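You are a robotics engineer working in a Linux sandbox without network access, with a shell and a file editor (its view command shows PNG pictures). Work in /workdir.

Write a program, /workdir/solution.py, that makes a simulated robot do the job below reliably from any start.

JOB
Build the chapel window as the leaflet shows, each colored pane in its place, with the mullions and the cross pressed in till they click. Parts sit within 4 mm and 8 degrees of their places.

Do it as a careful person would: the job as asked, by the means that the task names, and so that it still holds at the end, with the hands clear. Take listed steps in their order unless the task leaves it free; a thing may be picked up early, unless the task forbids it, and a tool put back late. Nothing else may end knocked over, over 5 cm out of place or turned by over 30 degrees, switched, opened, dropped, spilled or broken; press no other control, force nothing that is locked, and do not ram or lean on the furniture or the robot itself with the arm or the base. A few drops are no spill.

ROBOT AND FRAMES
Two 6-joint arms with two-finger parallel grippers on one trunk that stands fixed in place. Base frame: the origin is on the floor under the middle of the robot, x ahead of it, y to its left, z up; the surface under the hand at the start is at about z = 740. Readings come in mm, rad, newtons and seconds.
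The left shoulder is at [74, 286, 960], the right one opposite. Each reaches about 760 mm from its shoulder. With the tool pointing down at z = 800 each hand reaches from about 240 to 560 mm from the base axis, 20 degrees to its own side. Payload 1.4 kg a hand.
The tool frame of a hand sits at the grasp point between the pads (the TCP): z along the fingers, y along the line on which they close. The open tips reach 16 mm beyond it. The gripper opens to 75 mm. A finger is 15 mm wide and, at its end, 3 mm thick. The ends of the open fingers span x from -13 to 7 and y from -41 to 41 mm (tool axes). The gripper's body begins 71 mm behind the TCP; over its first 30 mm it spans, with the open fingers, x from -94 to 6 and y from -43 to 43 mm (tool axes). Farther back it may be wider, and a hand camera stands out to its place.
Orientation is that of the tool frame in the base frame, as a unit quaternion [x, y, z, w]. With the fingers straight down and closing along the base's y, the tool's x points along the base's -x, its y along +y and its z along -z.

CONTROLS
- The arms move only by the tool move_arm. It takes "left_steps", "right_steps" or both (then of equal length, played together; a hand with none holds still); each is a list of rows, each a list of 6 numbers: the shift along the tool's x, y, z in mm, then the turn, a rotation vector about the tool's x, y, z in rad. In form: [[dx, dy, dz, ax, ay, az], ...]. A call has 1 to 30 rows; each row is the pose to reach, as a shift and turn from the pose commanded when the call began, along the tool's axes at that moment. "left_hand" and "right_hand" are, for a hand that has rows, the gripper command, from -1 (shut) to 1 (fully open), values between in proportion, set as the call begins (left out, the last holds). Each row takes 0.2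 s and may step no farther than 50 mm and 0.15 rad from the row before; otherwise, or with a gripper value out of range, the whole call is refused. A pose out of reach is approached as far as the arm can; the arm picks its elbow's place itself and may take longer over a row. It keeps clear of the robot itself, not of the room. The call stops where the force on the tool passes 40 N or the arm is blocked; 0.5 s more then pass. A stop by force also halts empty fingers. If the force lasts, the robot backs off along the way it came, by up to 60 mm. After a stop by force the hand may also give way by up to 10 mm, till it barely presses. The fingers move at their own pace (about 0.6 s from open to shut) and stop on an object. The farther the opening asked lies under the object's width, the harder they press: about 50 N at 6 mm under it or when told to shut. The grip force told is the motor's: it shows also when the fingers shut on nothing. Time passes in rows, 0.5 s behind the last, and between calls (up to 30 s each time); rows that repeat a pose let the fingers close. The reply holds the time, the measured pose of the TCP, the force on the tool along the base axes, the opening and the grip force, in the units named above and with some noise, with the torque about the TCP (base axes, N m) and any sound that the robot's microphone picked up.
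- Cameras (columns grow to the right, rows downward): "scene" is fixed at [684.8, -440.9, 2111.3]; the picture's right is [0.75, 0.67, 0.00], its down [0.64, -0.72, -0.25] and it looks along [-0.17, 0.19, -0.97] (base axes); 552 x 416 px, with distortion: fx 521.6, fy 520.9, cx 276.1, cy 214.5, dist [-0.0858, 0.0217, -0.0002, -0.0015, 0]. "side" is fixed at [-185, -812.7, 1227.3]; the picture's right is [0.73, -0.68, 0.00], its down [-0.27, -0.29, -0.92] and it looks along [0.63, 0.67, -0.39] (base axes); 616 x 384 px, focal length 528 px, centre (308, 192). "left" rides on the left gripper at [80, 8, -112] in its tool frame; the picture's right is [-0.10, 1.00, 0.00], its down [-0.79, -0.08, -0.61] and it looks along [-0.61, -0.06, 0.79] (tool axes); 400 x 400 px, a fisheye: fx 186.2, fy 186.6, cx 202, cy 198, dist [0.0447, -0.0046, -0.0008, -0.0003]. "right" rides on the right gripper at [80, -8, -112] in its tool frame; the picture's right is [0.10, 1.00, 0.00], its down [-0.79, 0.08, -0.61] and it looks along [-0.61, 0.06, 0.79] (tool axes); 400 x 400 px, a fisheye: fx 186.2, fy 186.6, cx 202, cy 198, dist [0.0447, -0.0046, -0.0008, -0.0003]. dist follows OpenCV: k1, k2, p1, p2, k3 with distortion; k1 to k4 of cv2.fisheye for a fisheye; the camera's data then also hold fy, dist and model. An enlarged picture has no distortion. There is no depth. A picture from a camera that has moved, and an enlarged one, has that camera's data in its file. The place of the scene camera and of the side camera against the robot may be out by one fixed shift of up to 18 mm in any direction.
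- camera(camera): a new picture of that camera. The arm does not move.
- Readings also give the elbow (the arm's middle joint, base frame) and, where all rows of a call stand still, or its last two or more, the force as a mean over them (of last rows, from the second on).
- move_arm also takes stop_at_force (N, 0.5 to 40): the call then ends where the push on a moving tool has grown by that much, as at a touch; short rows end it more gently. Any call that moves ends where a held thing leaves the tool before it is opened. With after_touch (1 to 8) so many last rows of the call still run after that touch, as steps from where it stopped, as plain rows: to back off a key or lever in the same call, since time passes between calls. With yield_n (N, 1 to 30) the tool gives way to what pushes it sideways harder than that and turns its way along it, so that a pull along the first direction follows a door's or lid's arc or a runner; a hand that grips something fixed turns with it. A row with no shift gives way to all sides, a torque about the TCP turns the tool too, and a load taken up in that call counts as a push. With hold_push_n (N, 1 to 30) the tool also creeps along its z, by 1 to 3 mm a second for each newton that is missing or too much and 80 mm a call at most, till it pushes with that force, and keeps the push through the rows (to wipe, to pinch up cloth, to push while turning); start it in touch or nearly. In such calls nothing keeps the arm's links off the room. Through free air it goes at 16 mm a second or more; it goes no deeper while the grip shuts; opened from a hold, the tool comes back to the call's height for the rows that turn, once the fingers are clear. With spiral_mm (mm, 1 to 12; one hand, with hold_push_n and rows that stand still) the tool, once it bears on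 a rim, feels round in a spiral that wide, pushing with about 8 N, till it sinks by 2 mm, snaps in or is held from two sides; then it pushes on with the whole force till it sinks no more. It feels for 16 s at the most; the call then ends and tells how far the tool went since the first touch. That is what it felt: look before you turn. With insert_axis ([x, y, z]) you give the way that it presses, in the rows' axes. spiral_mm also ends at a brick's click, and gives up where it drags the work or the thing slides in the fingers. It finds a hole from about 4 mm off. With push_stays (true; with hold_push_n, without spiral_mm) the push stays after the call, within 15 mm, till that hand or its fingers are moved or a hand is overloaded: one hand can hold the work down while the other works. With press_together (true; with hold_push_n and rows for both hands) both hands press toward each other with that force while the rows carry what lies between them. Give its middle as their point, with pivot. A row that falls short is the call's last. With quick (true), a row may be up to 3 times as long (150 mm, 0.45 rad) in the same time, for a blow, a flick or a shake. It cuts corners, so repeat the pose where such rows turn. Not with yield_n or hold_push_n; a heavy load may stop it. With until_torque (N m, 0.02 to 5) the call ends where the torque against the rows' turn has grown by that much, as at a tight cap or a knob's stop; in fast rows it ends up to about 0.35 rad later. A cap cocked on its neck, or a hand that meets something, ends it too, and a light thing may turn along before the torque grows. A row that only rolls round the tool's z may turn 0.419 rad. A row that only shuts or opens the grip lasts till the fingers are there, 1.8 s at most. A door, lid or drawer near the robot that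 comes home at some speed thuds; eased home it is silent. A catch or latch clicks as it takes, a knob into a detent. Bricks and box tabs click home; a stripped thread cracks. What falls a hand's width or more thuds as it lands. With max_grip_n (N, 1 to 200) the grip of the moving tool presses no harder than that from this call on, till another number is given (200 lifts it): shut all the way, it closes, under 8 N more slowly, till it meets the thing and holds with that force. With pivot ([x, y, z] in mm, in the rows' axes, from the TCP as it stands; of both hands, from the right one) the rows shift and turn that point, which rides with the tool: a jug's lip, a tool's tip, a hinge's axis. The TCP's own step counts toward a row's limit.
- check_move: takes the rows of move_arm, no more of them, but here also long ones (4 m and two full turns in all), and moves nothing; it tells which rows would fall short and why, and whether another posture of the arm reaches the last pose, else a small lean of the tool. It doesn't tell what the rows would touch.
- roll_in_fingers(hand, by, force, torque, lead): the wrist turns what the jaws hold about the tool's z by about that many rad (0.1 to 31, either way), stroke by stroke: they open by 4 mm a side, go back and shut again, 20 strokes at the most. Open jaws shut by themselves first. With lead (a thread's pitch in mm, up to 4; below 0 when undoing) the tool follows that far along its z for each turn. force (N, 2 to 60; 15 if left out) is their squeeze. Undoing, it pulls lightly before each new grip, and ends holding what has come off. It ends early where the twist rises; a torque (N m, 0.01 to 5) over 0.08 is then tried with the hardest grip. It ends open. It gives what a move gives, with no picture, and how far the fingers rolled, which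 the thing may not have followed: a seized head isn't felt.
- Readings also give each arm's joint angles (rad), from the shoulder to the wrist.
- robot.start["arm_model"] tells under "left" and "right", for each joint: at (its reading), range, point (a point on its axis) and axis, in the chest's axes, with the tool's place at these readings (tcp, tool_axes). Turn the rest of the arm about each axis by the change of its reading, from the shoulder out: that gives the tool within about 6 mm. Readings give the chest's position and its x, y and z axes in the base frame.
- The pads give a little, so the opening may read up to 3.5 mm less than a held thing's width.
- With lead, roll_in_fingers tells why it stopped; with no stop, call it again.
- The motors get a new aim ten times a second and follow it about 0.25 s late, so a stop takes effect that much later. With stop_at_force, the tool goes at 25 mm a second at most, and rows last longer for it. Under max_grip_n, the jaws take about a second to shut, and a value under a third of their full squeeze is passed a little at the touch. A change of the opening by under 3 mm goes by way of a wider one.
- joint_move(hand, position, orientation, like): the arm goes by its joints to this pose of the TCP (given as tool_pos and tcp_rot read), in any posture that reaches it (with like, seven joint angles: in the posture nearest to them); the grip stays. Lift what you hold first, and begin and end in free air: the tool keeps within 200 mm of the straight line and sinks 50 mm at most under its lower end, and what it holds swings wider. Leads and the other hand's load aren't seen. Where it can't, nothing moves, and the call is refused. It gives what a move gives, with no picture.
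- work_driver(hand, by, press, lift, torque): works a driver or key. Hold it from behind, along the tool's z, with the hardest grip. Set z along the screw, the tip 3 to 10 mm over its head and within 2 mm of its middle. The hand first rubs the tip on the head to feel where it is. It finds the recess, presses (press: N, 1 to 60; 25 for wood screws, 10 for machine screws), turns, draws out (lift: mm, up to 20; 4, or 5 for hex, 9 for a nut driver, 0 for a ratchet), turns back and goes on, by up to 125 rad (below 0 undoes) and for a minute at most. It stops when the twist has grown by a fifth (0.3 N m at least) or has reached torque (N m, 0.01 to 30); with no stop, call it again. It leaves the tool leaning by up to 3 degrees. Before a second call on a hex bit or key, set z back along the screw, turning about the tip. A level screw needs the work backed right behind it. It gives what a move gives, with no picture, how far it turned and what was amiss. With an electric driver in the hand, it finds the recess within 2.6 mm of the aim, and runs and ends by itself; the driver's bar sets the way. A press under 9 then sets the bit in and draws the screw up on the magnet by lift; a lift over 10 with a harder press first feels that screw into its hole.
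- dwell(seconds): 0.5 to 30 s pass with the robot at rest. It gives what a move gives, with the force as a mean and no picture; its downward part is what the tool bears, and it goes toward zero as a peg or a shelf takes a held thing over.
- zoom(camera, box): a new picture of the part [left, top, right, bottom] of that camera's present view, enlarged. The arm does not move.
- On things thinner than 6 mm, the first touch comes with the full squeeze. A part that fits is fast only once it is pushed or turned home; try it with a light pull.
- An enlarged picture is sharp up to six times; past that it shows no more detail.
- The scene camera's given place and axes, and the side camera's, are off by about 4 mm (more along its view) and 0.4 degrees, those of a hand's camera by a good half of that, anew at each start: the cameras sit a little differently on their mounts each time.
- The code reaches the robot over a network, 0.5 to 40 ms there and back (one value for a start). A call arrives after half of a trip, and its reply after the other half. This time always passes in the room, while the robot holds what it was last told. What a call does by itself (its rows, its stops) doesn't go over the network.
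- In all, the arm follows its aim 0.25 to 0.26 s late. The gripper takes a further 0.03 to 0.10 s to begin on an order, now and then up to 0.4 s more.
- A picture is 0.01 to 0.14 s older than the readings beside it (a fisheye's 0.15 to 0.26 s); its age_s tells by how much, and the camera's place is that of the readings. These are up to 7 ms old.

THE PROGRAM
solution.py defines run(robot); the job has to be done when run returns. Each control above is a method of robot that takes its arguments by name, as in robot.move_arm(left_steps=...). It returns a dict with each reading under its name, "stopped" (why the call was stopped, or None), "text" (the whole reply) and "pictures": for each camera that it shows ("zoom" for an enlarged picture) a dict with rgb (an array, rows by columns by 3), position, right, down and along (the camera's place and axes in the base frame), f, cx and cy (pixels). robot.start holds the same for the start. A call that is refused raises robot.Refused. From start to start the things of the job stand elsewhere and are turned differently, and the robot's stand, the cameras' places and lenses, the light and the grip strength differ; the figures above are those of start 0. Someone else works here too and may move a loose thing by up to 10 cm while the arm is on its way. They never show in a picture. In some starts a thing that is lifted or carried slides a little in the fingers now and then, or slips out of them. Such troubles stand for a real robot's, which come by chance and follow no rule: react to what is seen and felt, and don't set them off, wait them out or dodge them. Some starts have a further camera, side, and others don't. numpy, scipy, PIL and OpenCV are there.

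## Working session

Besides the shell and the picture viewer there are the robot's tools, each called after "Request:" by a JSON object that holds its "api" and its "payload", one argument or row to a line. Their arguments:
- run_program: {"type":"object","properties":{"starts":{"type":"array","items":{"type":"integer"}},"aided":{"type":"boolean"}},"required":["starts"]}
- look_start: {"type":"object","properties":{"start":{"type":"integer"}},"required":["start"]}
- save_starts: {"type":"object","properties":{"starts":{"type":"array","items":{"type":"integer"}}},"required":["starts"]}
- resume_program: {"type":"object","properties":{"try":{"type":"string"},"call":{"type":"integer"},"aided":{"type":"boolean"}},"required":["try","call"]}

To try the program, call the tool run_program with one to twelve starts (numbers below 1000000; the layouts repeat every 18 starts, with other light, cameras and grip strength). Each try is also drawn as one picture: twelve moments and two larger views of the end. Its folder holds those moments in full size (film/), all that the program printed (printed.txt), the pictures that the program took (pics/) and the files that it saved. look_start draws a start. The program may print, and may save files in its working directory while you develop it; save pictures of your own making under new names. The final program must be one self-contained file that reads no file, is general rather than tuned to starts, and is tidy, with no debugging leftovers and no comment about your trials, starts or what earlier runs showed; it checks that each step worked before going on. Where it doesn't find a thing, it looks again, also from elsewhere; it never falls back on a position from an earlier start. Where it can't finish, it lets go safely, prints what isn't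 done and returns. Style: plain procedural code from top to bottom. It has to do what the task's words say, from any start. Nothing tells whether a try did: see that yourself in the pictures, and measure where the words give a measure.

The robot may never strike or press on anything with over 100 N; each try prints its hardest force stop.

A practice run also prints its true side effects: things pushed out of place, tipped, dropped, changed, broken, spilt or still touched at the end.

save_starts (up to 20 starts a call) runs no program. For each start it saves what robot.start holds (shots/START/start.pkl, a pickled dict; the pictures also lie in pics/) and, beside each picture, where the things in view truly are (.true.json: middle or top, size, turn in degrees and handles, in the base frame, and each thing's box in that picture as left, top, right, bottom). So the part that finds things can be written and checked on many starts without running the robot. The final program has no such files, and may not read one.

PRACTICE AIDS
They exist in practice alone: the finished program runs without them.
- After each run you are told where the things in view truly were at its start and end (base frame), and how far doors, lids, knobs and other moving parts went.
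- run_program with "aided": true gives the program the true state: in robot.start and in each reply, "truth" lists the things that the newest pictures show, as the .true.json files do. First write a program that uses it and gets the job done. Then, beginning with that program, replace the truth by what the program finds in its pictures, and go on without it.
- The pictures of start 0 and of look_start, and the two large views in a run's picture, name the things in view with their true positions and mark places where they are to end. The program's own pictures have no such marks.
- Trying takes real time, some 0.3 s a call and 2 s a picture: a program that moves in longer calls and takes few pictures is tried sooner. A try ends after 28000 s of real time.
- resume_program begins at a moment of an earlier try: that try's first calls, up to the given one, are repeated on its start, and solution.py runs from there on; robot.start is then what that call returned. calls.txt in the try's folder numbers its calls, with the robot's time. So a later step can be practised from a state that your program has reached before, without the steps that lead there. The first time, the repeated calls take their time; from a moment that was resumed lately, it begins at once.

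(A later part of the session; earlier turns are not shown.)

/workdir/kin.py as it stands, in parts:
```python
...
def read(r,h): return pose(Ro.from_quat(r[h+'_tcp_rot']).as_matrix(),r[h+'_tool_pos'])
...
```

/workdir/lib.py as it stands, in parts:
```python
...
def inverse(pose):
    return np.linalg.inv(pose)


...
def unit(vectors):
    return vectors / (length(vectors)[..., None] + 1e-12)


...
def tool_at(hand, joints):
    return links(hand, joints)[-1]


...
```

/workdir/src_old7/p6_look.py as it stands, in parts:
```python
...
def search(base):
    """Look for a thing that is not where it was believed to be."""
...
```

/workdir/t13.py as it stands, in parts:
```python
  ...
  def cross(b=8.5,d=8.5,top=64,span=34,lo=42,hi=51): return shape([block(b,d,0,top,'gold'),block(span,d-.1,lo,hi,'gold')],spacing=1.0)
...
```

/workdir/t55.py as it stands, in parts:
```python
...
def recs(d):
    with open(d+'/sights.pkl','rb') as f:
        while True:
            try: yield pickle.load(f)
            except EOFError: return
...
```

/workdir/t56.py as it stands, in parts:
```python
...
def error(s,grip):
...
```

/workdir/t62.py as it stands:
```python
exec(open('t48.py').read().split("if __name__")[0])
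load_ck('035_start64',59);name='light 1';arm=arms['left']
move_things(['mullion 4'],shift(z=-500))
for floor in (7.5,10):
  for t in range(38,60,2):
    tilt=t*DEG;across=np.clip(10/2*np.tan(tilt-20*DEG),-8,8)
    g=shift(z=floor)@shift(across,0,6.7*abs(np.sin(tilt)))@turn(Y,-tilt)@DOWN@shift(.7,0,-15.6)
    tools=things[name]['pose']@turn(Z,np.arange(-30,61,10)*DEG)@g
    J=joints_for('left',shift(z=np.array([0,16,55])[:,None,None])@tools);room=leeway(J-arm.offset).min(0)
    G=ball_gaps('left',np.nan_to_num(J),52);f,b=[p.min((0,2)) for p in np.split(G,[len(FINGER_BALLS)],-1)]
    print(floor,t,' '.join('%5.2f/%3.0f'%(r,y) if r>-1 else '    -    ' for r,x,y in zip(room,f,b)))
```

```bash
cd /workdir && sed -i 's/\[0,16,55\])\[:,None,None\]/[0,16,55])[:,None]/' t62.py && python3 t62.py; grep "=====" runs/035_start60/dev.txt | sed -n 5,7p
```

```text
7.5 38     -     -0.08/ 10  0.07/  6  0.13/  1  0.16/ -8  0.15/-31  0.12/-21  0.06/-21     -         -    
7.5 40     -      0.03/  7  0.13/  2  0.18/  1  0.21/ -8  0.20/-29  0.18/-20  0.12/-22  0.00/-12     -    
7.5 42     -      0.09/  4  0.18/ -3  0.23/ -3  0.25/-10  0.25/-28  0.22/-19  0.17/-22  0.07/-13     -    
7.5 44 -0.02/ 16  0.14/  1  0.22/ -8  0.27/ -8  0.29/-14  0.29/-27  0.26/-19  0.21/-23  0.13/-14 -0.09/ -4
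7.5 46  0.05/ 13  0.18/ -2  0.26/-13  0.30/-13  0.32/-16  0.32/-26  0.30/-18  0.25/-24  0.17/-15  0.01/ -8
7.5 48  0.10/  8  0.22/ -6  0.29/-18  0.33/-18  0.35/-18  0.35/-25  0.33/-18  0.28/-24  0.21/-18  0.07/-12
7.5 50  0.14/  3  0.25/ -8  0.32/-23  0.36/-23  0.38/-23  0.38/-28  0.36/-23  0.31/-24  0.24/-23  0.11/-15
7.5 52  0.17/ -2  0.28/ -8  0.35/-28  0.39/-28  0.41/-28  0.41/-34  0.39/-28  0.34/-28  0.27/-28  0.15/-17
7.5 54  0.20/ -7  0.31/ -8  0.38/-32  0.42/-33  0.43/-33  0.43/-39  0.41/-33  0.37/-33  0.30/-33  0.18/-17
7.5 56  0.23/-12  0.33/-12  0.40/-32  0.44/-38  0.46/-38  0.45/-43  0.43/-38  0.39/-38  0.32/-37  0.21/-17
7.5 58  0.26/-18  0.36/-18  0.42/-32  0.46/-41  0.47/-41  0.47/-44  0.45/-42  0.41/-42  0.34/-37  0.24/-18
10 38     -     -0.09/ 12  0.07/  9  0.13/  1  0.15/ -8  0.15/-31  0.12/-21  0.06/-21     -         -    
10 40     -      0.03/  9  0.13/  4  0.18/  1  0.20/ -8  0.20/-29  0.18/-20  0.12/-22 -0.00/-12     -    
10 42     -      0.09/  6  0.18/ -1  0.23/ -1  0.25/-10  0.25/-28  0.22/-19  0.17/-22  0.07/-13     -    
10 44 -0.03/ 18  0.14/  3  0.22/ -6  0.27/ -6  0.29/-14  0.28/-27  0.26/-19  0.21/-23  0.12/-14 -0.11/ -2
10 46  0.04/ 15  0.18/ -0  0.26/-11  0.30/-11  0.32/-15  0.32/-26  0.30/-18  0.25/-24  0.17/-15  0.01/ -6
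10 48  0.09/ 10  0.22/ -4  0.29/-16  0.33/-16  0.35/-16  0.35/-25  0.33/-18  0.28/-24  0.20/-16  0.06/-10
10 50  0.14/  5  0.25/ -7  0.32/-21  0.36/-21  0.38/-21  0.38/-28  0.36/-22  0.31/-24  0.24/-21  0.11/-14
10 52  0.17/  0  0.28/ -8  0.35/-26  0.39/-26  0.41/-26  0.41/-33  0.38/-27  0.34/-26  0.27/-26  0.15/-17
10 54  0.20/ -5  0.31/ -8  0.37/-31  0.41/-31  0.43/-31  0.43/-39  0.41/-32  0.37/-31  0.30/-31  0.18/-17
10 56  0.23/-10  0.33/-10  0.40/-32  0.44/-36  0.46/-36  0.45/-42  0.43/-37  0.39/-36  0.32/-36  0.21/-17
10 58  0.26/-15  0.36/-15  0.42/-32  0.46/-41  0.47/-41  0.47/-44  0.45/-41  0.41/-41  0.34/-37  0.24/-17
[147 633s] ===== light 1 light -> plinth left 38 tilt 40 cost 1.93
[183 751s] ===== mullion 4 mullion -> plinth left 16 tilt 24 cost 0.03
[211 837s] ===== mullion 1 mullion -> plinth left 16 tilt 32 cost 0.17
```

```bash
cd /workdir && awk -F'[][ ]' '$2>=545 && $2<=636' runs/035_start58/dev.txt | grep -v "settle" | cut -c1-170 | grep -v "fit#.*plinth" | head -70
```

```text
[545 1543s]   fit#267 pane 7 2 found 1.00 move [0.  0.3 0.2] [-0.2  0.   0.1]
[545 1543s] seated pane 7 True
[545 1543s] PUT pane 7 latched 4
[545 1543s] ===== pane 1 purple pane -> plinth right 56 tilt 40 cost 0.41
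[548 1551s]   fit#268 pane rack 1 found 0.92 move [ 0.8 -2.6 -0.8] [-0.4  0.3 -0.2]
[548 1552s]   fit#269 pane 1 1 found 0.97 move [ 0.  -0.6  0.1] [0.1 0.6 0.4]
[552 1558s]   fit#270 pane rack 1 found 0.85 move [-0.1  1.   0.1] [0. 0. 0.]
[555 1562s] closed 55.4 [ 0.03  0.   -0.23]
[558 1570s]   fit#271 pane 1 2 found 0.85 move [0.1 0.1 0.4] [-0. -0.  0.]
[558 1570s]   fit#272 pane 1 2 found 0.91 move [-0.7  0.3  0.7] [-0.  -0.3  0.1]
[558 1570s]   fit#273 pane 1 2 found 0.91 move [-1.   0.4  0.8] [-0.1 -0.7 -0. ]
[561 1582s]   fit#274 pane 1 2 found 0.94 move [-0.1  0.1  0.1] [-0.  0.  0.]
[561 1583s]   fit#275 pane 1 2 found 0.93 move [-0.4  0.1  0.2] [-0.1 -0.2 -0.1]
[561 1583s]   fit#276 pane 1 2 found 0.93 move [-0.5  0.1  0.2] [-0.1 -0.3 -0.1]
[561 1583s]    look [-0.7 -2.6 -2.3] [-0.  -3.5 24.1] tilt 0.6 F[0.9 1.  0.6]
[567 1596s]   fit#278 pane 1 2 found 0.92 move [-0.1  0.   0. ] [-0.  0. -0.]
[567 1596s]   fit#279 pane 1 2 found 0.93 move [-0.4  0.1  0.1] [-0.1 -0.2 -0.1]
[567 1596s]   fit#280 pane 1 2 found 0.93 move [-0.5  0.1  0.1] [-0.1 -0.3 -0.1]
[567 1597s]    look [-0.4 -0.1 -0.6] [-0.9 -0.   3.9] tilt 0.1 F[-0.4  0.  -0.1]
[572 1607s]   fit#282 pane 1 2 found 0.94 move [-0. -0.  0.] [-0.  0. -0.]
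[572 1607s]   fit#283 pane 1 2 found 0.94 move [-0.3  0.   0.1] [-0.1 -0.2 -0.1]
[572 1608s]   fit#284 pane 1 2 found 0.94 move [-0.3  0.   0.1] [-0.1 -0.3 -0.1]
[572 1608s]    look [-0.6 -0.3 -0. ] [-1.3  0.1  4.7] tilt 0.3 F[ 1.2  1.8 -0.6]
[575 1614s]   fit#286 pane 1 2 found 0.94 move [-0.   0.   0.1] [-0.  0. -0.]
[575 1615s]   fit#287 pane 1 2 found 0.93 move [-0.4  0.1  0.1] [-0.1 -0.3 -0.1]
[575 1615s]   fit#288 pane 1 2 found 0.93 move [-0.5  0.1  0.1] [-0.1 -0.4 -0.2]
[575 1615s]    look [ 0.3  0.1 -0.4] [-0.3  0.7  5.1] tilt 0.3 F[0.1 2.2 0.2]
[575 1615s] over [-0.3  0.7  5.1] tilt 0.3 F[0.1 2.2 0.2]
[576 1619s] dip 0.0 [0.5 0.4 0.5] tilt 0.5 F[-2.4 -1.7 -0.8]
[576 1619s] over [0.5 0.4 0.5] tilt 0.5 F[-2.4 -1.7 -0.8]
[577 1621s] dip 0.0 [0.5 0.3 0.4] tilt 0.5 F[-0.2 -1.4 -0.8]
[577 1621s] over [0.5 0.3 0.4] tilt 0.5 F[-0.2 -1.4 -0.8]
[578 1624s] dip 0.3 [0.7 0.4 0. ] tilt 0.5 F[-2.3 -1.8 -0.7]
[578 1624s] let go [0.7 0.4 0. ] tilt 0.5 F[-2.3 -1.8 -0.7]
[582 1631s]   fit#291 pane 1 2 found 0.00 move [-0.3  0.  -0.4] [ 0.1  0.3 -0.2]
[582 1631s]   fit#292 pane 1 2 found 1.00 move [-0.7 -4.  40.2] [-19.3  -0.2  -0.2]
[588 1651s]   fit#294 pane 1 2 found 0.01 move [-0.2 -0.6  0.9] [-0.2  0.   0.6]
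[588 1651s]   fit#295 pane 1 2 found 0.85 move [ 1.3 -2.6 38.2] [-15.    0.4   3.4]
[591 1659s]   fit#297 pane 1 2 found 0.00 move [ 0.1 -0.   0.2] [ 0.2  0.1 -0.2]
[591 1659s]   fit#298 pane 1 2 found 0.92 move [-0.8 -3.8 41.2] [-18.7  -1.3   0.4]
[595 1670s]   fit#300 pane 1 2 found 0.06 move [0.1 0.  0. ] [ 0.2  0.2 -0.5]
[595 1670s]   fit#301 pane 1 2 found 0.74 move [ 1.2 -1.1 32.4] [-9.1  1.4  2.9]
[595 1670s] seated pane 1 False
[595 1670s] TROUBLE pane 1 does not sit in its place | missing pane 1 [(None, 27.1), (None, 65.5)]
[599 1673s]    truth indow plinth [479, -26, 752] z740-764 y-91 t0 | ss tea light [510, 23, 776] z758-794 y104 t0 | ss tea light [509, -76, 776] z758-794 y51 t0 | green p
[601 1678s]   fit#303 holder 1 found 0.00 move [0. 0. 0.] [0. 0. 0.]
[601 1678s]   fit#304 pane 1 1 found 0.71 move [-13.1  10.  -15.7] [-0.  -0.   8.4]
[601 1679s]   fit#305 pane 1 1 found 0.67 move [ 4.4  8.8 -1.9] [-0.1 -0.  10.5]
[601 1679s]   fit#306 pane 1 1 found 0.71 move [-7.4  3.1  0.7] [-0.1  0.   2.7]
[601 1679s]   fit#307 pane 1 1 found 0.76 move [-8.2  6.8  1.2] [-0.1  0.   9.1]
[601 1679s]   fit#308 pane 1 1 found 0.70 move [-11.3   5.6  -1.1] [-0.1  0.1  7.9]
[601 1679s]   fit#309 pane 1 1 found 0.70 move [ -9.1  -0.2 -13.4] [-0.  -0.  -5.6]
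[601 1679s]   fit#310 pane 1 1 found 0.70 move [-6.9  2.3  0.3] [-0.1  0.1 20.4]
[601 1679s]   fit#311 pane 1 1 found 0.70 move [ -1.8   8.9 -13. ] [-0.1  0.  21. ]
[601 1679s]   fit#312 pane 1 1 found 0.64 move [-2.6  5.5 -3.8] [-0.  -0.   9.4]
[601 1679s]   fit#313 pane 1 1 found 0.64 move [-8.5 -1.2  5.5] [-0.1  0.1 16.7]
[601 1679s]   fit#314 pane 1 1 found 0.68 move [-12.9   7.7  -5.2] [-0.1  0.1 14.6]
[601 1679s]   fit#315 pane 1 1 found 0.62 move [  1.2  -0.1 -13.9] [-0.  -0.1 14. ]
[601 1679s]   fit#316 pane 1 1 found 0.41 move [-12.7   1.2  -9.2] [-0.1  0.  16.2]
[601 1679s]   fit#317 pane 1 1 found 0.70 move [ -9.6   4.1 -12.9] [-0.1  0.   8.4]
[601 1679s]   fit#318 pane 1 1 found 0.72 move [ 5.3  2.4 -5. ] [-0.  -0.1 15.4]
[601 1679s]   fit#319 pane 1 1 found 0.67 move [ 2.7  4.7 -8.4] [-0.1 -0.  23.3]
[601 1679s]   fit#320 pane 1 1 found 1.00 move [ -4.6   8.9 -17.9] [-5.9  9.  -0.2]
[601 1679s]   fit#321 pane 1 1 found 0.75 move [ 4.   8.9 -2.1] [-6.1 -0.8 14.3]
[601 1679s]   fit#322 pane 1 1 found 1.00 move [-4.3  9.2  4.3] [-30.8   0.6  13.4]
[601 1680s]   fit#323 pane 1 1 found 0.44 move [-2.3  1.6 -1.9] [15.6 -4.9  3.7]
[601 1680s]   fit#324 pane 1 1 found 0.93 move [-7.8  2.6 -7.6] [-23.7  -2.4   9. ]
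[601 1680s]   fit#325 pane 1 1 found 0.28 move [-4.2  4.7 -2.2] [-1.1  0.1  3.5]
[601 1680s]   fit#326 pane 1 1 found 1.00 move [  3.3  14.9 -13.2] [-15.3   0.9  13.6]
[601 1680s]   fit#327 pane 1 1 found 0.67 move [ 3.9  5.4 -2.6] [-3.9 -5.   5. ]
```

```bash
cd /workdir && for s in 57 58 60 61 62 63 77; do echo == $s; awk '/===== cross/{f=1} f' runs/035_start$s/dev.txt | grep -E "=====|over|dip|let go|!!|pressed|PUT" | cut -c1-130 | head -12; done
```

```text
== 57
[790 2057s] ===== cross cross -> gable left 38 tilt 32 cost 0.47
[820 2124s] over [-0.   0.3  5.9] tilt 0.0 F[ 0.2  0.  -1.1]
[821 2128s] dip 0.8 [-0.3  0.1 -6.7] tilt 1.7 F[-3.1  1.3 -1.7]
[821 2128s] let go [-0.3  0.1 -6.7] tilt 1.7 F[-3.1  1.3 -1.7]
[828 2142s]    !! move_arm snap None
[829 2145s] pressed  [-2.7  1.7  1. ] 5 of 5
[830 2147s] PUT cross latched 5
== 58
[770 2071s] ===== cross cross -> gable right 10 tilt 56 cost 0.81
[796 2134s] over [-0.1  0.2  6.2] tilt 0.2 F[-0.6  0.  -0.7]
[797 2140s] dip 0.8 [ 0.   0.7 -3. ] tilt 1.3 F[-1.4  0.   0.3]
[797 2140s] over [ 0.   0.7 -3. ] tilt 1.3 F[-1.4  0.   0.3]
[798 2145s] dip 2.0 [-0.9  0.5 -4.4] tilt 1.5 F[-3.4 -0.2 -1.2]
[803 2157s] over [-0.7 -0.4  6.3] tilt 0.4 F[2.4 0.8 0.5]
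[804 2163s] dip 0.8 [-0.8 -0.4 -3.3] tilt 1.0 F[0.3 0.1 1.4]
[804 2163s] over [-0.8 -0.4 -3.3] tilt 1.0 F[0.3 0.1 1.4]
[805 2168s]    !! move_arm snap, pop None
[805 2168s] dip 2.0 [ -1.1  -0.3 -13. ] tilt 2.1 F[1.2 0.4 0.2]
[805 2168s] let go [ -1.1  -0.3 -13. ] tilt 2.1 F[1.2 0.4 0.2]
[818 2194s] pressed  [3.  0.2 4.1] 4 of 5
== 60
[949 2620s] ===== cross cross -> gable left 38 tilt 40 cost 0.31
[968 2670s] over [0.3 0.5 6.8] tilt 0.4 F[-0.7 -0.4 -1.3]
[969 2676s] dip 0.8 [  0.9  -0.1 -10.7] tilt 2.1 F[-1.1  0.7 -1.3]
[969 2676s] let go [  0.9  -0.1 -10.7] tilt 2.1 F[-1.1  0.7 -1.3]
[979 2696s]    !! move_arm snap None
[979 2696s] pressed  [2.2 0.  2.2] 5 of 5
[980 2699s] PUT cross latched 5
== 61
[568 1512s] ===== cross cross -> gable left 10 tilt 48 cost 0.55
[595 1574s] over [0.1 0.5 6.3] tilt 0.6 F[-0.7 -0.1 -1.2]
[596 1579s] dip 0.8 [-0.3  0.5 -6.9] tilt 2.0 F[ 0.1 -0.5  0.2]
[596 1579s] let go [-0.3  0.5 -6.9] tilt 2.0 F[ 0.1 -0.5  0.2]
[604 1596s]    !! move_arm snap None
[604 1596s] pressed  [-1.6  0.2  2.5] 5 of 5
[605 1599s] PUT cross latched 5
== 62
[658 1880s] ===== cross cross -> gable left 38 tilt 32 cost 0.25
[665 1893s] ===== cross cross -> gable left 38 tilt 32 cost 0.74
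[686 1942s] over [-0.1 -0.   5. ] tilt 0.1 F[ 2.9 -1.2  0.7]
[687 1946s] dip 0.8 [-0.3  0.6 -8. ] tilt 1.8 F[ 1.2 -0.8  0.1]
[687 1946s] let go [-0.3  0.6 -8. ] tilt 1.8 F[ 1.2 -0.8  0.1]
[695 1963s]    !! move_arm snap None
[695 1963s] pressed  [-1.3  0.5  1.1] 5 of 5
[696 1966s] PUT cross latched 5
== 63
[790 2111s] ===== cross cross -> [ 475. -498.] right 10 tilt 24 cost 2.23
[813 2180s] over [ 1.6  0.4 11.8] tilt 0.3 F[ 0.5 -0.5 -1.4]
[814 2183s] dip 0.8 [ 5.7 -2.4  2. ] tilt 1.6 F[0.6 0.1 0.5]
[814 2183s] over [ 5.7 -2.4  2. ] tilt 1.6 F[0.6 0.1 0.5]
[815 2186s] dip 0.8 [ 7.9 -3.8 -3.5] tilt 2.3 F[-4.8  2.   0.9]
[815 2186s] over [ 7.9 -3.8 -3.5] tilt 2.3 F[-4.8  2.   0.9]
[816 2189s] dip 0.8 [ 7.9 -3.9 -3.7] tilt 2.3 F[-2.5  1.8  2.8]
[818 2192s] PUT table latched 4
[818 2192s] ===== cross cross -> gable right 38 tilt 48 cost 0.60
[841 2247s] over [ 0.8 -0.1  5.6] tilt 0.2 F[2.3 1.9 0.9]
[842 2254s] dip 0.8 [  1.6   0.8 -10. ] tilt 1.9 F[-0.2  0.9 -1.2]
[842 2254s] let go [  1.6   0.8 -10. ] tilt 1.9 F[-0.2  0.9 -1.2]
== 77
[636 1789s] ===== cross cross -> gable left 10 tilt 40 cost 0.41
[642 1800s] ===== cross cross -> gable left 10 tilt 32 cost 1.43
[669 1871s] over [0.1 0.7 6.3] tilt 0.2 F[-3.1  1.  -2.4]
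[670 1876s] dip 0.8 [ -1.5   0.5 -10.4] tilt 2.1 F[ 1.8 -0.7  1.4]
[670 1876s] let go [ -1.5   0.5 -10.4] tilt 2.1 F[ 1.8 -0.7  1.4]
[679 1894s]    !! move_arm snap None
[679 1894s] pressed  [ 4.  -2.   5.8] 5 of 5
[680 1896s] PUT cross latched 5
```

```bash
cd /workdir && cat t55.py; cat > t63.py <<'E'
# panes: dips, pops, and the true error at the last look
exec(open('t56.py').read().split("def episodes")[0]+"def error"+open('t56.py').read().split("def error")[1].split("def replay")[0])
import re
rows=[]
for d in sorted(glob.glob('runs/%s*'%sys.argv[1])):
    S=[s for s in recs(d) if s['held'] and s['base']=='plinth' and s['ok'] and s['n']==2];cur=None
    for l in open(d+'/dev.txt'):
        m=re.match(r'\[(\d+) \d+s\] +(.*)',l)
        if not m: continue
        c,t=int(m[1]),m[2]
        if t.startswith('====='): cur=dict(run=d[-2:],head=t,dips=[],pops=0,c=c) if 'pane' in t and 'plinth' in t else None
        if not cur: continue
        if t.startswith('dip'): cur['dips'].append([float(x) for x in re.search(r'\[(.*?)\]',t)[1].split()]);cur.setdefault('first',c)
        if 'pop' in t and '!!' in t: cur['pops']+=t.count('pop')
        if t.startswith(('PUT','TROUBLE')):
            s=[s for s in S if cur['c']<s['call']<=cur.get('first',0)]
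            if s and cur['dips']:
                s=s[-1];tool=tool_at(s['hand'],s['read']+s['after'])
                e=error(s,inverse(tool_at(s['hand'],s['read']+s['before']))@s['part']['pose']) if 0 else error(s,inverse(tool)@s['part']['pose'])
                away=s['P1'][:3,:3].T@unit(np.r_[(s['part']['pose'][:3,3]-s['eye'][:3,3])[:2],0])
                ep=None if e is None else e[0]*away+e[1]*np.cross([0,0,1],away)+[0,0,e[2]]
                h=cur['head'].split();rows.append((cur['run'],cur['c'],h[-5],h[-3],cur['pops'],t[:3],e,ep,cur['dips']))
            cur=None
for r in rows:
    if r[4] or len(r[8])>1 or r[5]!='PUT' or len(sys.argv)>2: print(*r[:6],'err',None if r[6] is None else (r[6].round(1).tolist(),r[7].round(1).tolist()),r[8])
for w in ('56','5'):
    E=np.array([r[6] for r in rows if r[6] is not None and r[2]==w]);print(w,len(E),'pops',sum(r[4]>0 for r in rows if r[2]==w),'of',sum(r[2]==w for r in rows),E.mean(0),E.std(0))
print('first dip depth',np.round(np.percentile([r[8][0][2] for r in rows],[0,10,25,50,75,90,100]),1))
E
python3 t63.py 035
```

```text
exec(open('off.py').read())
def recs(d):
    with open(d+'/sights.pkl','rb') as f:
        while True:
            try: yield pickle.load(f)
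            except EOFError: return
rows={}
for d in sorted(glob.glob('runs/%s_start*'%sys.argv[1])):
    last={}
    for r in recs(d):
        if r['held'] and r['base']=='plinth' and r['n']==2 and r['ok'] and r['truth']:
            T=r['truth'];pl=[t for t in T if 'plinth' in t['name']]
            sh=r['part']['shape'];pts=SHAPES[sh]['points'];mid=apply(r['part']['pose'],[(pts.min(0)+pts.max(0))/2])[0]
            c=[t for t in T if sh.split()[-1] in t['name']]
            if not c or not pl: continue
            t=min(c,key=lambda t:length(np.array(t['centre'])-mid))
            P=r['P1'];Pt=tp(pl[0])
            if Pt[:3,0]@P[:3,0]<0: Pt=Pt@turn(Z,np.pi)
            bel=mid-P[:3,3];tru=np.array(t['centre'])-Pt[:3,3]
            if length(bel-tru)>15: continue
            e=P[:3,:3].T@bel-Pt[:3,:3].T@tru
            away=P[:3,:3].T@unit(np.r_[(mid-r['eye'][:3,3])[:2],0]);side=np.cross([0,0,1],away)
            edge=abs(away[0])>.7
            last[r['held'],r['call']//40]=(sh.split()[-1],edge,e@away,e@side,e[2],d[-7:],r['call'])
    for v in last.values(): rows.setdefault(v[:2],[]).append(v[2:])
for k,v in sorted(rows.items()):
    a=np.array([x[:3] for x in v]);print(k,len(a),'believed-true: away,side,up mean',a.mean(0),'sd',a.std(0))
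    for s in sorted({x[3] for x in v}): print('     ',s,np.array([x[:3] for x in v if x[3]==s]).mean(0),len([x for x in v if x[3]==s]))
57 328 56 48 0 PUT err ([-0.8, 0.5, -0.3], [-0.5, -0.8, -0.3]) [[-0.3, -0.2, -0.5], [-0.4, -0.2, -0.8]]
57 371 56 48 1 PUT err ([-0.7, 0.4, -0.1], [-0.4, -0.7, -0.1]) [[-0.1, -0.1, -2.7]]
57 498 56 48 0 PUT err ([-0.4, 0.8, 0.5], [-0.8, -0.4, 0.5]) [[1.4, 1.4, 0.8], [1.4, 1.1, 0.4], [1.7, -0.9, -2.0]]
57 569 56 48 2 PUT err ([-1.2, 0.0, 0.6], [-0.1, -1.2, 0.6]) [[-0.2, -1.4, -8.3]]
57 708 56 48 0 PUT err ([0.1, 0.1, 0.7], [-0.1, 0.1, 0.7]) [[0.7, 1.4, -0.4], [0.6, 1.3, -0.5]]
58 296 5 40 2 PUT err ([0.3, 0.3, 0.4], [0.3, 0.3, 0.4]) [[-0.7, -0.5, -5.2]]
58 410 56 40 0 PUT err ([-1.1, -0.5, 0.1], [0.5, -1.1, 0.1]) [[-0.8, 0.5, 2.9], [-0.8, 0.4, 2.8], [-1.1, 0.1, 2.3], [0.1, -0.7, -3.7]]
58 545 56 40 0 TRO err ([-0.3, -0.2, 1.1], [0.2, -0.2, 1.1]) [[0.5, 0.4, 0.5], [0.5, 0.3, 0.4], [0.7, 0.4, 0.0]]
58 606 56 140 1 PUT err ([-1.0, -0.1, 1.0], [0.1, -1.1, 1.0]) [[-0.0, 0.9, 36.7]]
58 697 5 32 0 PUT err ([-1.0, -0.2, 1.0], [1.0, 0.3, 1.0]) [[0.5, 0.8, -0.6], [0.6, 0.9, -0.7]]
60 474 56 48 1 PUT err ([1.5, -0.5, -0.3], [0.6, 1.5, -0.3]) [[-0.4, -0.4, -4.6]]
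60 555 56 24 2 PUT err ([-0.4, -0.1, 0.3], [0.1, -0.4, 0.3]) [[-0.4, 0.4, -4.7]]
60 786 56 24 1 PUT err ([0.3, 0.3, 0.2], [-0.3, 0.3, 0.2]) [[-0.1, -0.3, -5.3]]
61 221 56 32 0 PUT err ([-0.6, 0.0, 0.0], [0.0, -0.6, 0.0]) [[0.1, -0.8, 0.0], [0.2, -0.6, 0.0]]
61 255 56 24 1 PUT err ([-0.5, -0.7, -0.7], [0.7, -0.4, -0.7]) [[0.1, -1.2, -4.6]]
61 422 56 32 0 PUT err ([-1.0, -0.2, 0.1], [0.2, -1.0, 0.1]) [[-0.9, -0.0, -0.2], [-0.6, -0.3, -3.3]]
62 226 56 48 0 PUT err ([0.1, -0.1, 0.0], [-0.1, -0.1, 0.0]) [[0.2, -0.1, 2.3], [0.1, -0.0, 0.6], [0.2, 0.2, 0.5], [0.7, 0.2, 0.4], [0.8, 0.5, 0.2]]
62 399 56 24 0 PUT err ([-0.1, 0.7, 0.4], [0.8, 0.0, 0.4]) [[-0.2, -0.2, -0.7], [-0.3, -0.1, -1.2]]
62 497 56 48 0 PUT err ([-0.2, 0.5, 0.2], [0.5, 0.2, 0.2]) [[1.3, 1.0, 1.5], [1.4, 1.2, 1.3], [1.3, 1.5, 0.3]]
62 541 5 40 0 PUT err ([0.7, 0.2, -0.3], [0.7, 0.3, -0.3]) [[0.1, -0.1, -0.5], [0.1, 0.1, -2.1]]
63 301 56 32 0 PUT err ([-0.7, 0.4, 0.2], [0.4, 0.7, 0.2]) [[-0.7, -0.2, 1.7], [-0.9, 0.3, 0.5], [-0.9, 0.4, 0.1]]
63 381 56 40 0 PUT err ([-0.6, 0.3, 0.1], [0.3, 0.7, 0.1]) [[1.9, 0.4, 0.4], [1.7, 1.6, -5.4]]
63 683 56 40 0 PUT err ([-0.9, 0.6, 0.4], [0.5, 0.9, 0.4]) [[-1.2, -0.0, 0.3], [-0.9, 0.8, -0.8]]
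77 362 56 40 1 PUT err ([-1.7, 0.2, -0.4], [0.0, 1.7, -0.4]) [[-0.1, -0.2, -4.8]]
77 465 56 40 2 PUT err ([0.0, -0.2, 0.5], [-0.2, -0.0, 0.5]) [[0.4, 1.1, -8.0]]
56 57 pops 9 of 57 [-0.36   0.089  0.131] [0.663 0.48  0.468]
5 7 pops 1 of 7 [-0.134 -0.21   0.317] [0.553 0.4   0.476]
first dip depth [-8.3 -5.6 -4.  -2.2 -0.9  0.5 36.7]
```

```bash
cd /workdir && for s in 57 58 60 61 77; do grep -v "fit#\|settle\|look" runs/035_start$s/dev.txt | grep -B2 -A2 "pop" | grep -E "over|dip|let go|pop" | cut -c1-90 | head -12; echo; done; head -c 600 runs/035_start57/calls.txt; ls runs/035_start57 | grep -v "view\|ck" | head -20
```

```text
[397 1140s]    !! move_arm pop None
[412 1169s] over [-0.   1.1  5.9] tilt 0.3 F[ 0.3 -0.8 -0.5]
[413 1172s] dip 0.0 [-0.1 -0.1 -2.7] tilt 1.5 F[0.9 0.4 0.5]
[598 1618s] over [0.4 0.6 5.6] tilt 0.3 F[-1.2 -0.4 -0.4]
[599 1621s]    !! move_arm pop, pop None
[599 1621s] dip 0.0 [-0.2 -1.4 -8.3] tilt 2.1 F[-0.8  0.1 -1.3]
[599 1621s] let go [-0.2 -1.4 -8.3] tilt 2.1 F[-0.8  0.1 -1.3]

[317 994s] over [0.8 0.3 7.4] tilt 0.2 F[ 2.6 -1.5  0.8]
[318 998s]    !! move_arm pop, pop None
[318 998s] dip 0.0 [-0.7 -0.5 -5.2] tilt 1.5 F[ 1.6 -1.4  0.7]
[318 998s] let go [-0.7 -0.5 -5.2] tilt 1.5 F[ 1.6 -1.4  0.7]
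[616 1711s]    !! move_arm pop None
[630 1744s] over [ 0.5  0.9 46. ] tilt 0.3 F[-0.9  0.1 -0.4]
[804 2163s] dip 0.8 [-0.8 -0.4 -3.3] tilt 1.0 F[0.3 0.1 1.4]
[804 2163s] over [-0.8 -0.4 -3.3] tilt 1.0 F[0.3 0.1 1.4]
[805 2168s]    !! move_arm snap, pop None
[805 2168s] dip 2.0 [ -1.1  -0.3 -13. ] tilt 2.1 F[1.2 0.4 0.2]
[805 2168s] let go [ -1.1  -0.3 -13. ] tilt 2.1 F[1.2 0.4 0.2]
[848 2262s]    !! move_arm pop, pop, pop None

[496 1564s] over [-0.3  1.1  5.7] tilt 0.6 F[-0.2  0.3 -0.9]
[497 1568s]    !! move_arm pop None
[497 1568s] dip 0.0 [-0.4 -0.4 -4.6] tilt 1.6 F[-0.4 -0.4 -1.3]
[497 1568s] let go [-0.4 -0.4 -4.6] tilt 1.6 F[-0.4 -0.4 -1.3]
[584 1766s] over [0.  1.6 5.3] tilt 0.2 F[-1.8  0.9 -1.8]
[585 1771s]    !! move_arm pop, pop None
[585 1771s] dip 0.0 [-0.4  0.4 -4.7] tilt 1.2 F[ 0.7  0.3 -1.3]
[585 1771s] let go [-0.4  0.4 -4.7] tilt 1.2 F[ 0.7  0.3 -1.3]
[812 2326s] over [0.6 1.2 5.2] tilt 0.3 F[ 2.8 -1.6  2. ]
[813 2329s]    !! move_arm pop None
[813 2329s] dip 0.0 [-0.1 -0.3 -5.3] tilt 1.5 F[-0.2 -0.8 -0.2]
[813 2329s] let go [-0.1 -0.3 -5.3] tilt 1.5 F[-0.2 -0.8 -0.2]

[281 827s] over [-0.9  0.3  6.3] tilt 0.1 F[-0.4  0.2 -0.7]
[282 831s]    !! move_arm pop None
[282 831s] dip 0.0 [ 0.1 -1.2 -4.6] tilt 1.6 F[-1.5 -0.2 -2.3]
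[282 831s] let go [ 0.1 -1.2 -4.6] tilt 1.6 F[-1.5 -0.2 -2.3]

[384 1167s] over [ 0.1 -1.4  5.6] tilt 0.1 F[-0.3 -1.1 -0.5]
[385 1171s]    !! move_arm pop None
[385 1171s] dip 0.0 [-0.1 -0.2 -4.8] tilt 1.2 F[3.  2.6 0.6]
[385 1171s] let go [-0.1 -0.2 -4.8] tilt 1.2 F[3.  2.6 0.6]
[431 1280s]    !! move_arm pop None
[491 1422s] over [ 0.2 -0.2  5.5] tilt 0.2 F[ 1.7  0.7 -0.3]
[492 1427s]    !! move_arm pop, pop None
[492 1427s] dip 0.0 [ 0.4  1.1 -8. ] tilt 1.7 F[-1.1 -0.6 -1.3]
[492 1427s] let go [ 0.4  1.1 -8. ] tilt 1.7 F[-1.1 -0.6 -1.3]

1 1.0 s joint_move
2 7.5 s move_arm
3 8.5 s move_arm
4 9.2 s joint_move
5 15.8 s move_arm
6 16.7 s move_arm
7 16.8 s camera
8 25.7 s move_arm
9 27.5 s move_arm
10 27.5 s camera
11 34.7 s move_arm
12 36.2 s move_arm
13 42.9 s move_arm
14 44.6 s move_arm
15 44.6 s camera
16 51.5 s move_arm
17 53.2 s move_arm
18 59.5 s move_arm
19 59.5 s camera
20 64.8 s move_arm
21 64.8 s camera
22 69.1 s move_arm
23 69.2 s camera
24 73.7 s move_arm
25 73.8 s camera
26 76.7 s move_arm
27 76.7 s camera
28 82.1 s move_arm
29 88.8 s move_arm
30 90.5 s move_arm
31 90.5 s camera
32 95.3 s move_arm
33 95.4 s camera
34calls.txt
dev.txt
end.pkl
film
film.png
fits.pkl
pics
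printed.txt
sights.pkl
solution.py
```

```bash
cd /workdir && awk -F'[][ ]' '$2>=385 && $2<=413' runs/035_start57/dev.txt | grep -v "fit#" | cut -c1-220; echo; awk -F'[][ ]' '$2>=601 && $2<=636' runs/035_start58/dev.txt | grep -v "fit#" | cut -c1-200; grep "truth" runs/035_start58/dev.txt | tr '|' '\n' | grep "purple\|mull"
```

```text
[388 1113s]     settle (0.8, 0.015) (3.3 -3.3 7.9|1.5) (1.2 -1.3 2.4|0.7) (0.1 -1.4 2.0|0.5) (0.2 -0.9 2.2|0.6) (0.5 -0.1 1.6|0.6) (-0.7 1.5 -4.0|0.6) (-0.6 0.7 -4.0|0.2) (-1.7 1.5 -3.4|0.5) (0.7 -1.8 1.2|0.5) (0.3 0.5 0
[389 1115s] closed 55.2 [-0.86 -0.   -0.36]
[395 1134s]    look [ 2.2 -1.9  2.6] [ 3.4 -2.7 29.3] tilt 0.6 F[ 1.2 -0.4  1.7]
[397 1140s]    !! move_arm pop None
[400 1147s]     settle (0.7, 0.012) (-3.4 0.4 -6.4|1.7) (0.4 -0.6 2.6|0.1) (-0.5 -0.5 -3.6|0.9) (0.2 -0.0 0.8|0.5)
[402 1150s]    look [-1.3  0.4 -0.3] [-1.   1.7  6.5] tilt 0.5 F[ 1.  -0.1 -1.1]
[406 1158s]     settle (0.7, 0.012) (0.6 0.4 1.9|0.1) (-1.3 0.1 -1.5|0.6) (0.3 1.9 2.2|0.2) (-0.2 -0.1 -0.3|0.4)
[408 1161s]    look [ 1.6 -0.3 -0. ] [2.  0.7 5.6] tilt 0.4 F[ 0.4 -0.4 -0.4]
[410 1166s]     settle (0.7, 0.012) (-0.5 -0.9 -0.3|0.3) (-0.3 -0.3 -0.2|0.3)
[412 1169s]    look [-0.7  0.3  0.1] [-0.   1.1  5.9] tilt 0.3 F[ 0.3 -0.8 -0.5]
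[412 1169s]     settle (0.7, 0.012) 
[412 1169s] over [-0.   1.1  5.9] tilt 0.3 F[ 0.3 -0.8 -0.5]
[413 1172s] dip 0.0 [-0.1 -0.1 -2.7] tilt 1.5 F[0.9 0.4 0.5]
[413 1172s] let go [-0.1 -0.1 -2.7] tilt 1.5 F[0.9 0.4 0.5]

[606 1691s]    look [0.5 0.4 1.6] 
[606 1691s] ===== pane 1 purple pane -> plinth left 56 tilt 140 cost 0.31
[612 1701s]     settle (2.0, 0.03) (-0.1 -0.8 -2.2|0.4) (0.4 -0.3 2.6|0.4) (-1.9 0.8 -5.4|1.2) (-0.8 0.9 -1.4|0.7)
[615 1708s]     settle (0.8, 0.015) (0.4 -0.2 1.6|0.4)
[616 1711s]    !! move_arm pop None
[616 1711s] closed 55.9 [-4.15 -0.   -1.57]
[622 1726s]    look [-0.3  0.5 -1.6] [-1.1 -0.  63.4] tilt 0.1 F[-0.9  0.5 -1.2]
[625 1735s]     settle (0.7, 0.012) (1.0 -0.5 0.2|0.4) (-0.7 -0.2 -0.4|0.6)
[627 1738s]    look [ 0.2 -0.3 -0.1] [ 0.8  0.2 45.5] tilt 0.6 F[-1.   0.9 -0.6]
[628 1741s]     settle (0.7, 0.012) (0.1 0.4 -0.0|0.3)
[630 1744s]    look [ 0.2 -0.2  0. ] [ 0.5  0.9 46. ] tilt 0.3 F[-0.9  0.1 -0.4]
[630 1744s]     settle (0.7, 0.012) 
[630 1744s] over [ 0.5  0.9 46. ] tilt 0.3 F[-0.9  0.1 -0.4]
[631 1748s] dip 0.0 [-0.   0.9 36.7] tilt 1.3 F[ 1.1 -1.2  0.7]
[631 1748s] let go [-0.   0.9 36.7] tilt 1.3 F[ 1.1 -1.2  0.7]
[635 1754s] seated pane 1 True
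[635 1754s] PUT pane 1 latched 3
 purple pane [452, 42, 903] z875-931 y-91 t19 
 purple pane [303, -289, 766] z746-786 y-97 t0 
 oved mullion [449, -121, 823] z748-897 y-91 t0 
 oved mullion [452, 7, 823] z748-897 y-91 t0 
 oved mullion [453, 71, 823] z748-897 y-91 t0
```

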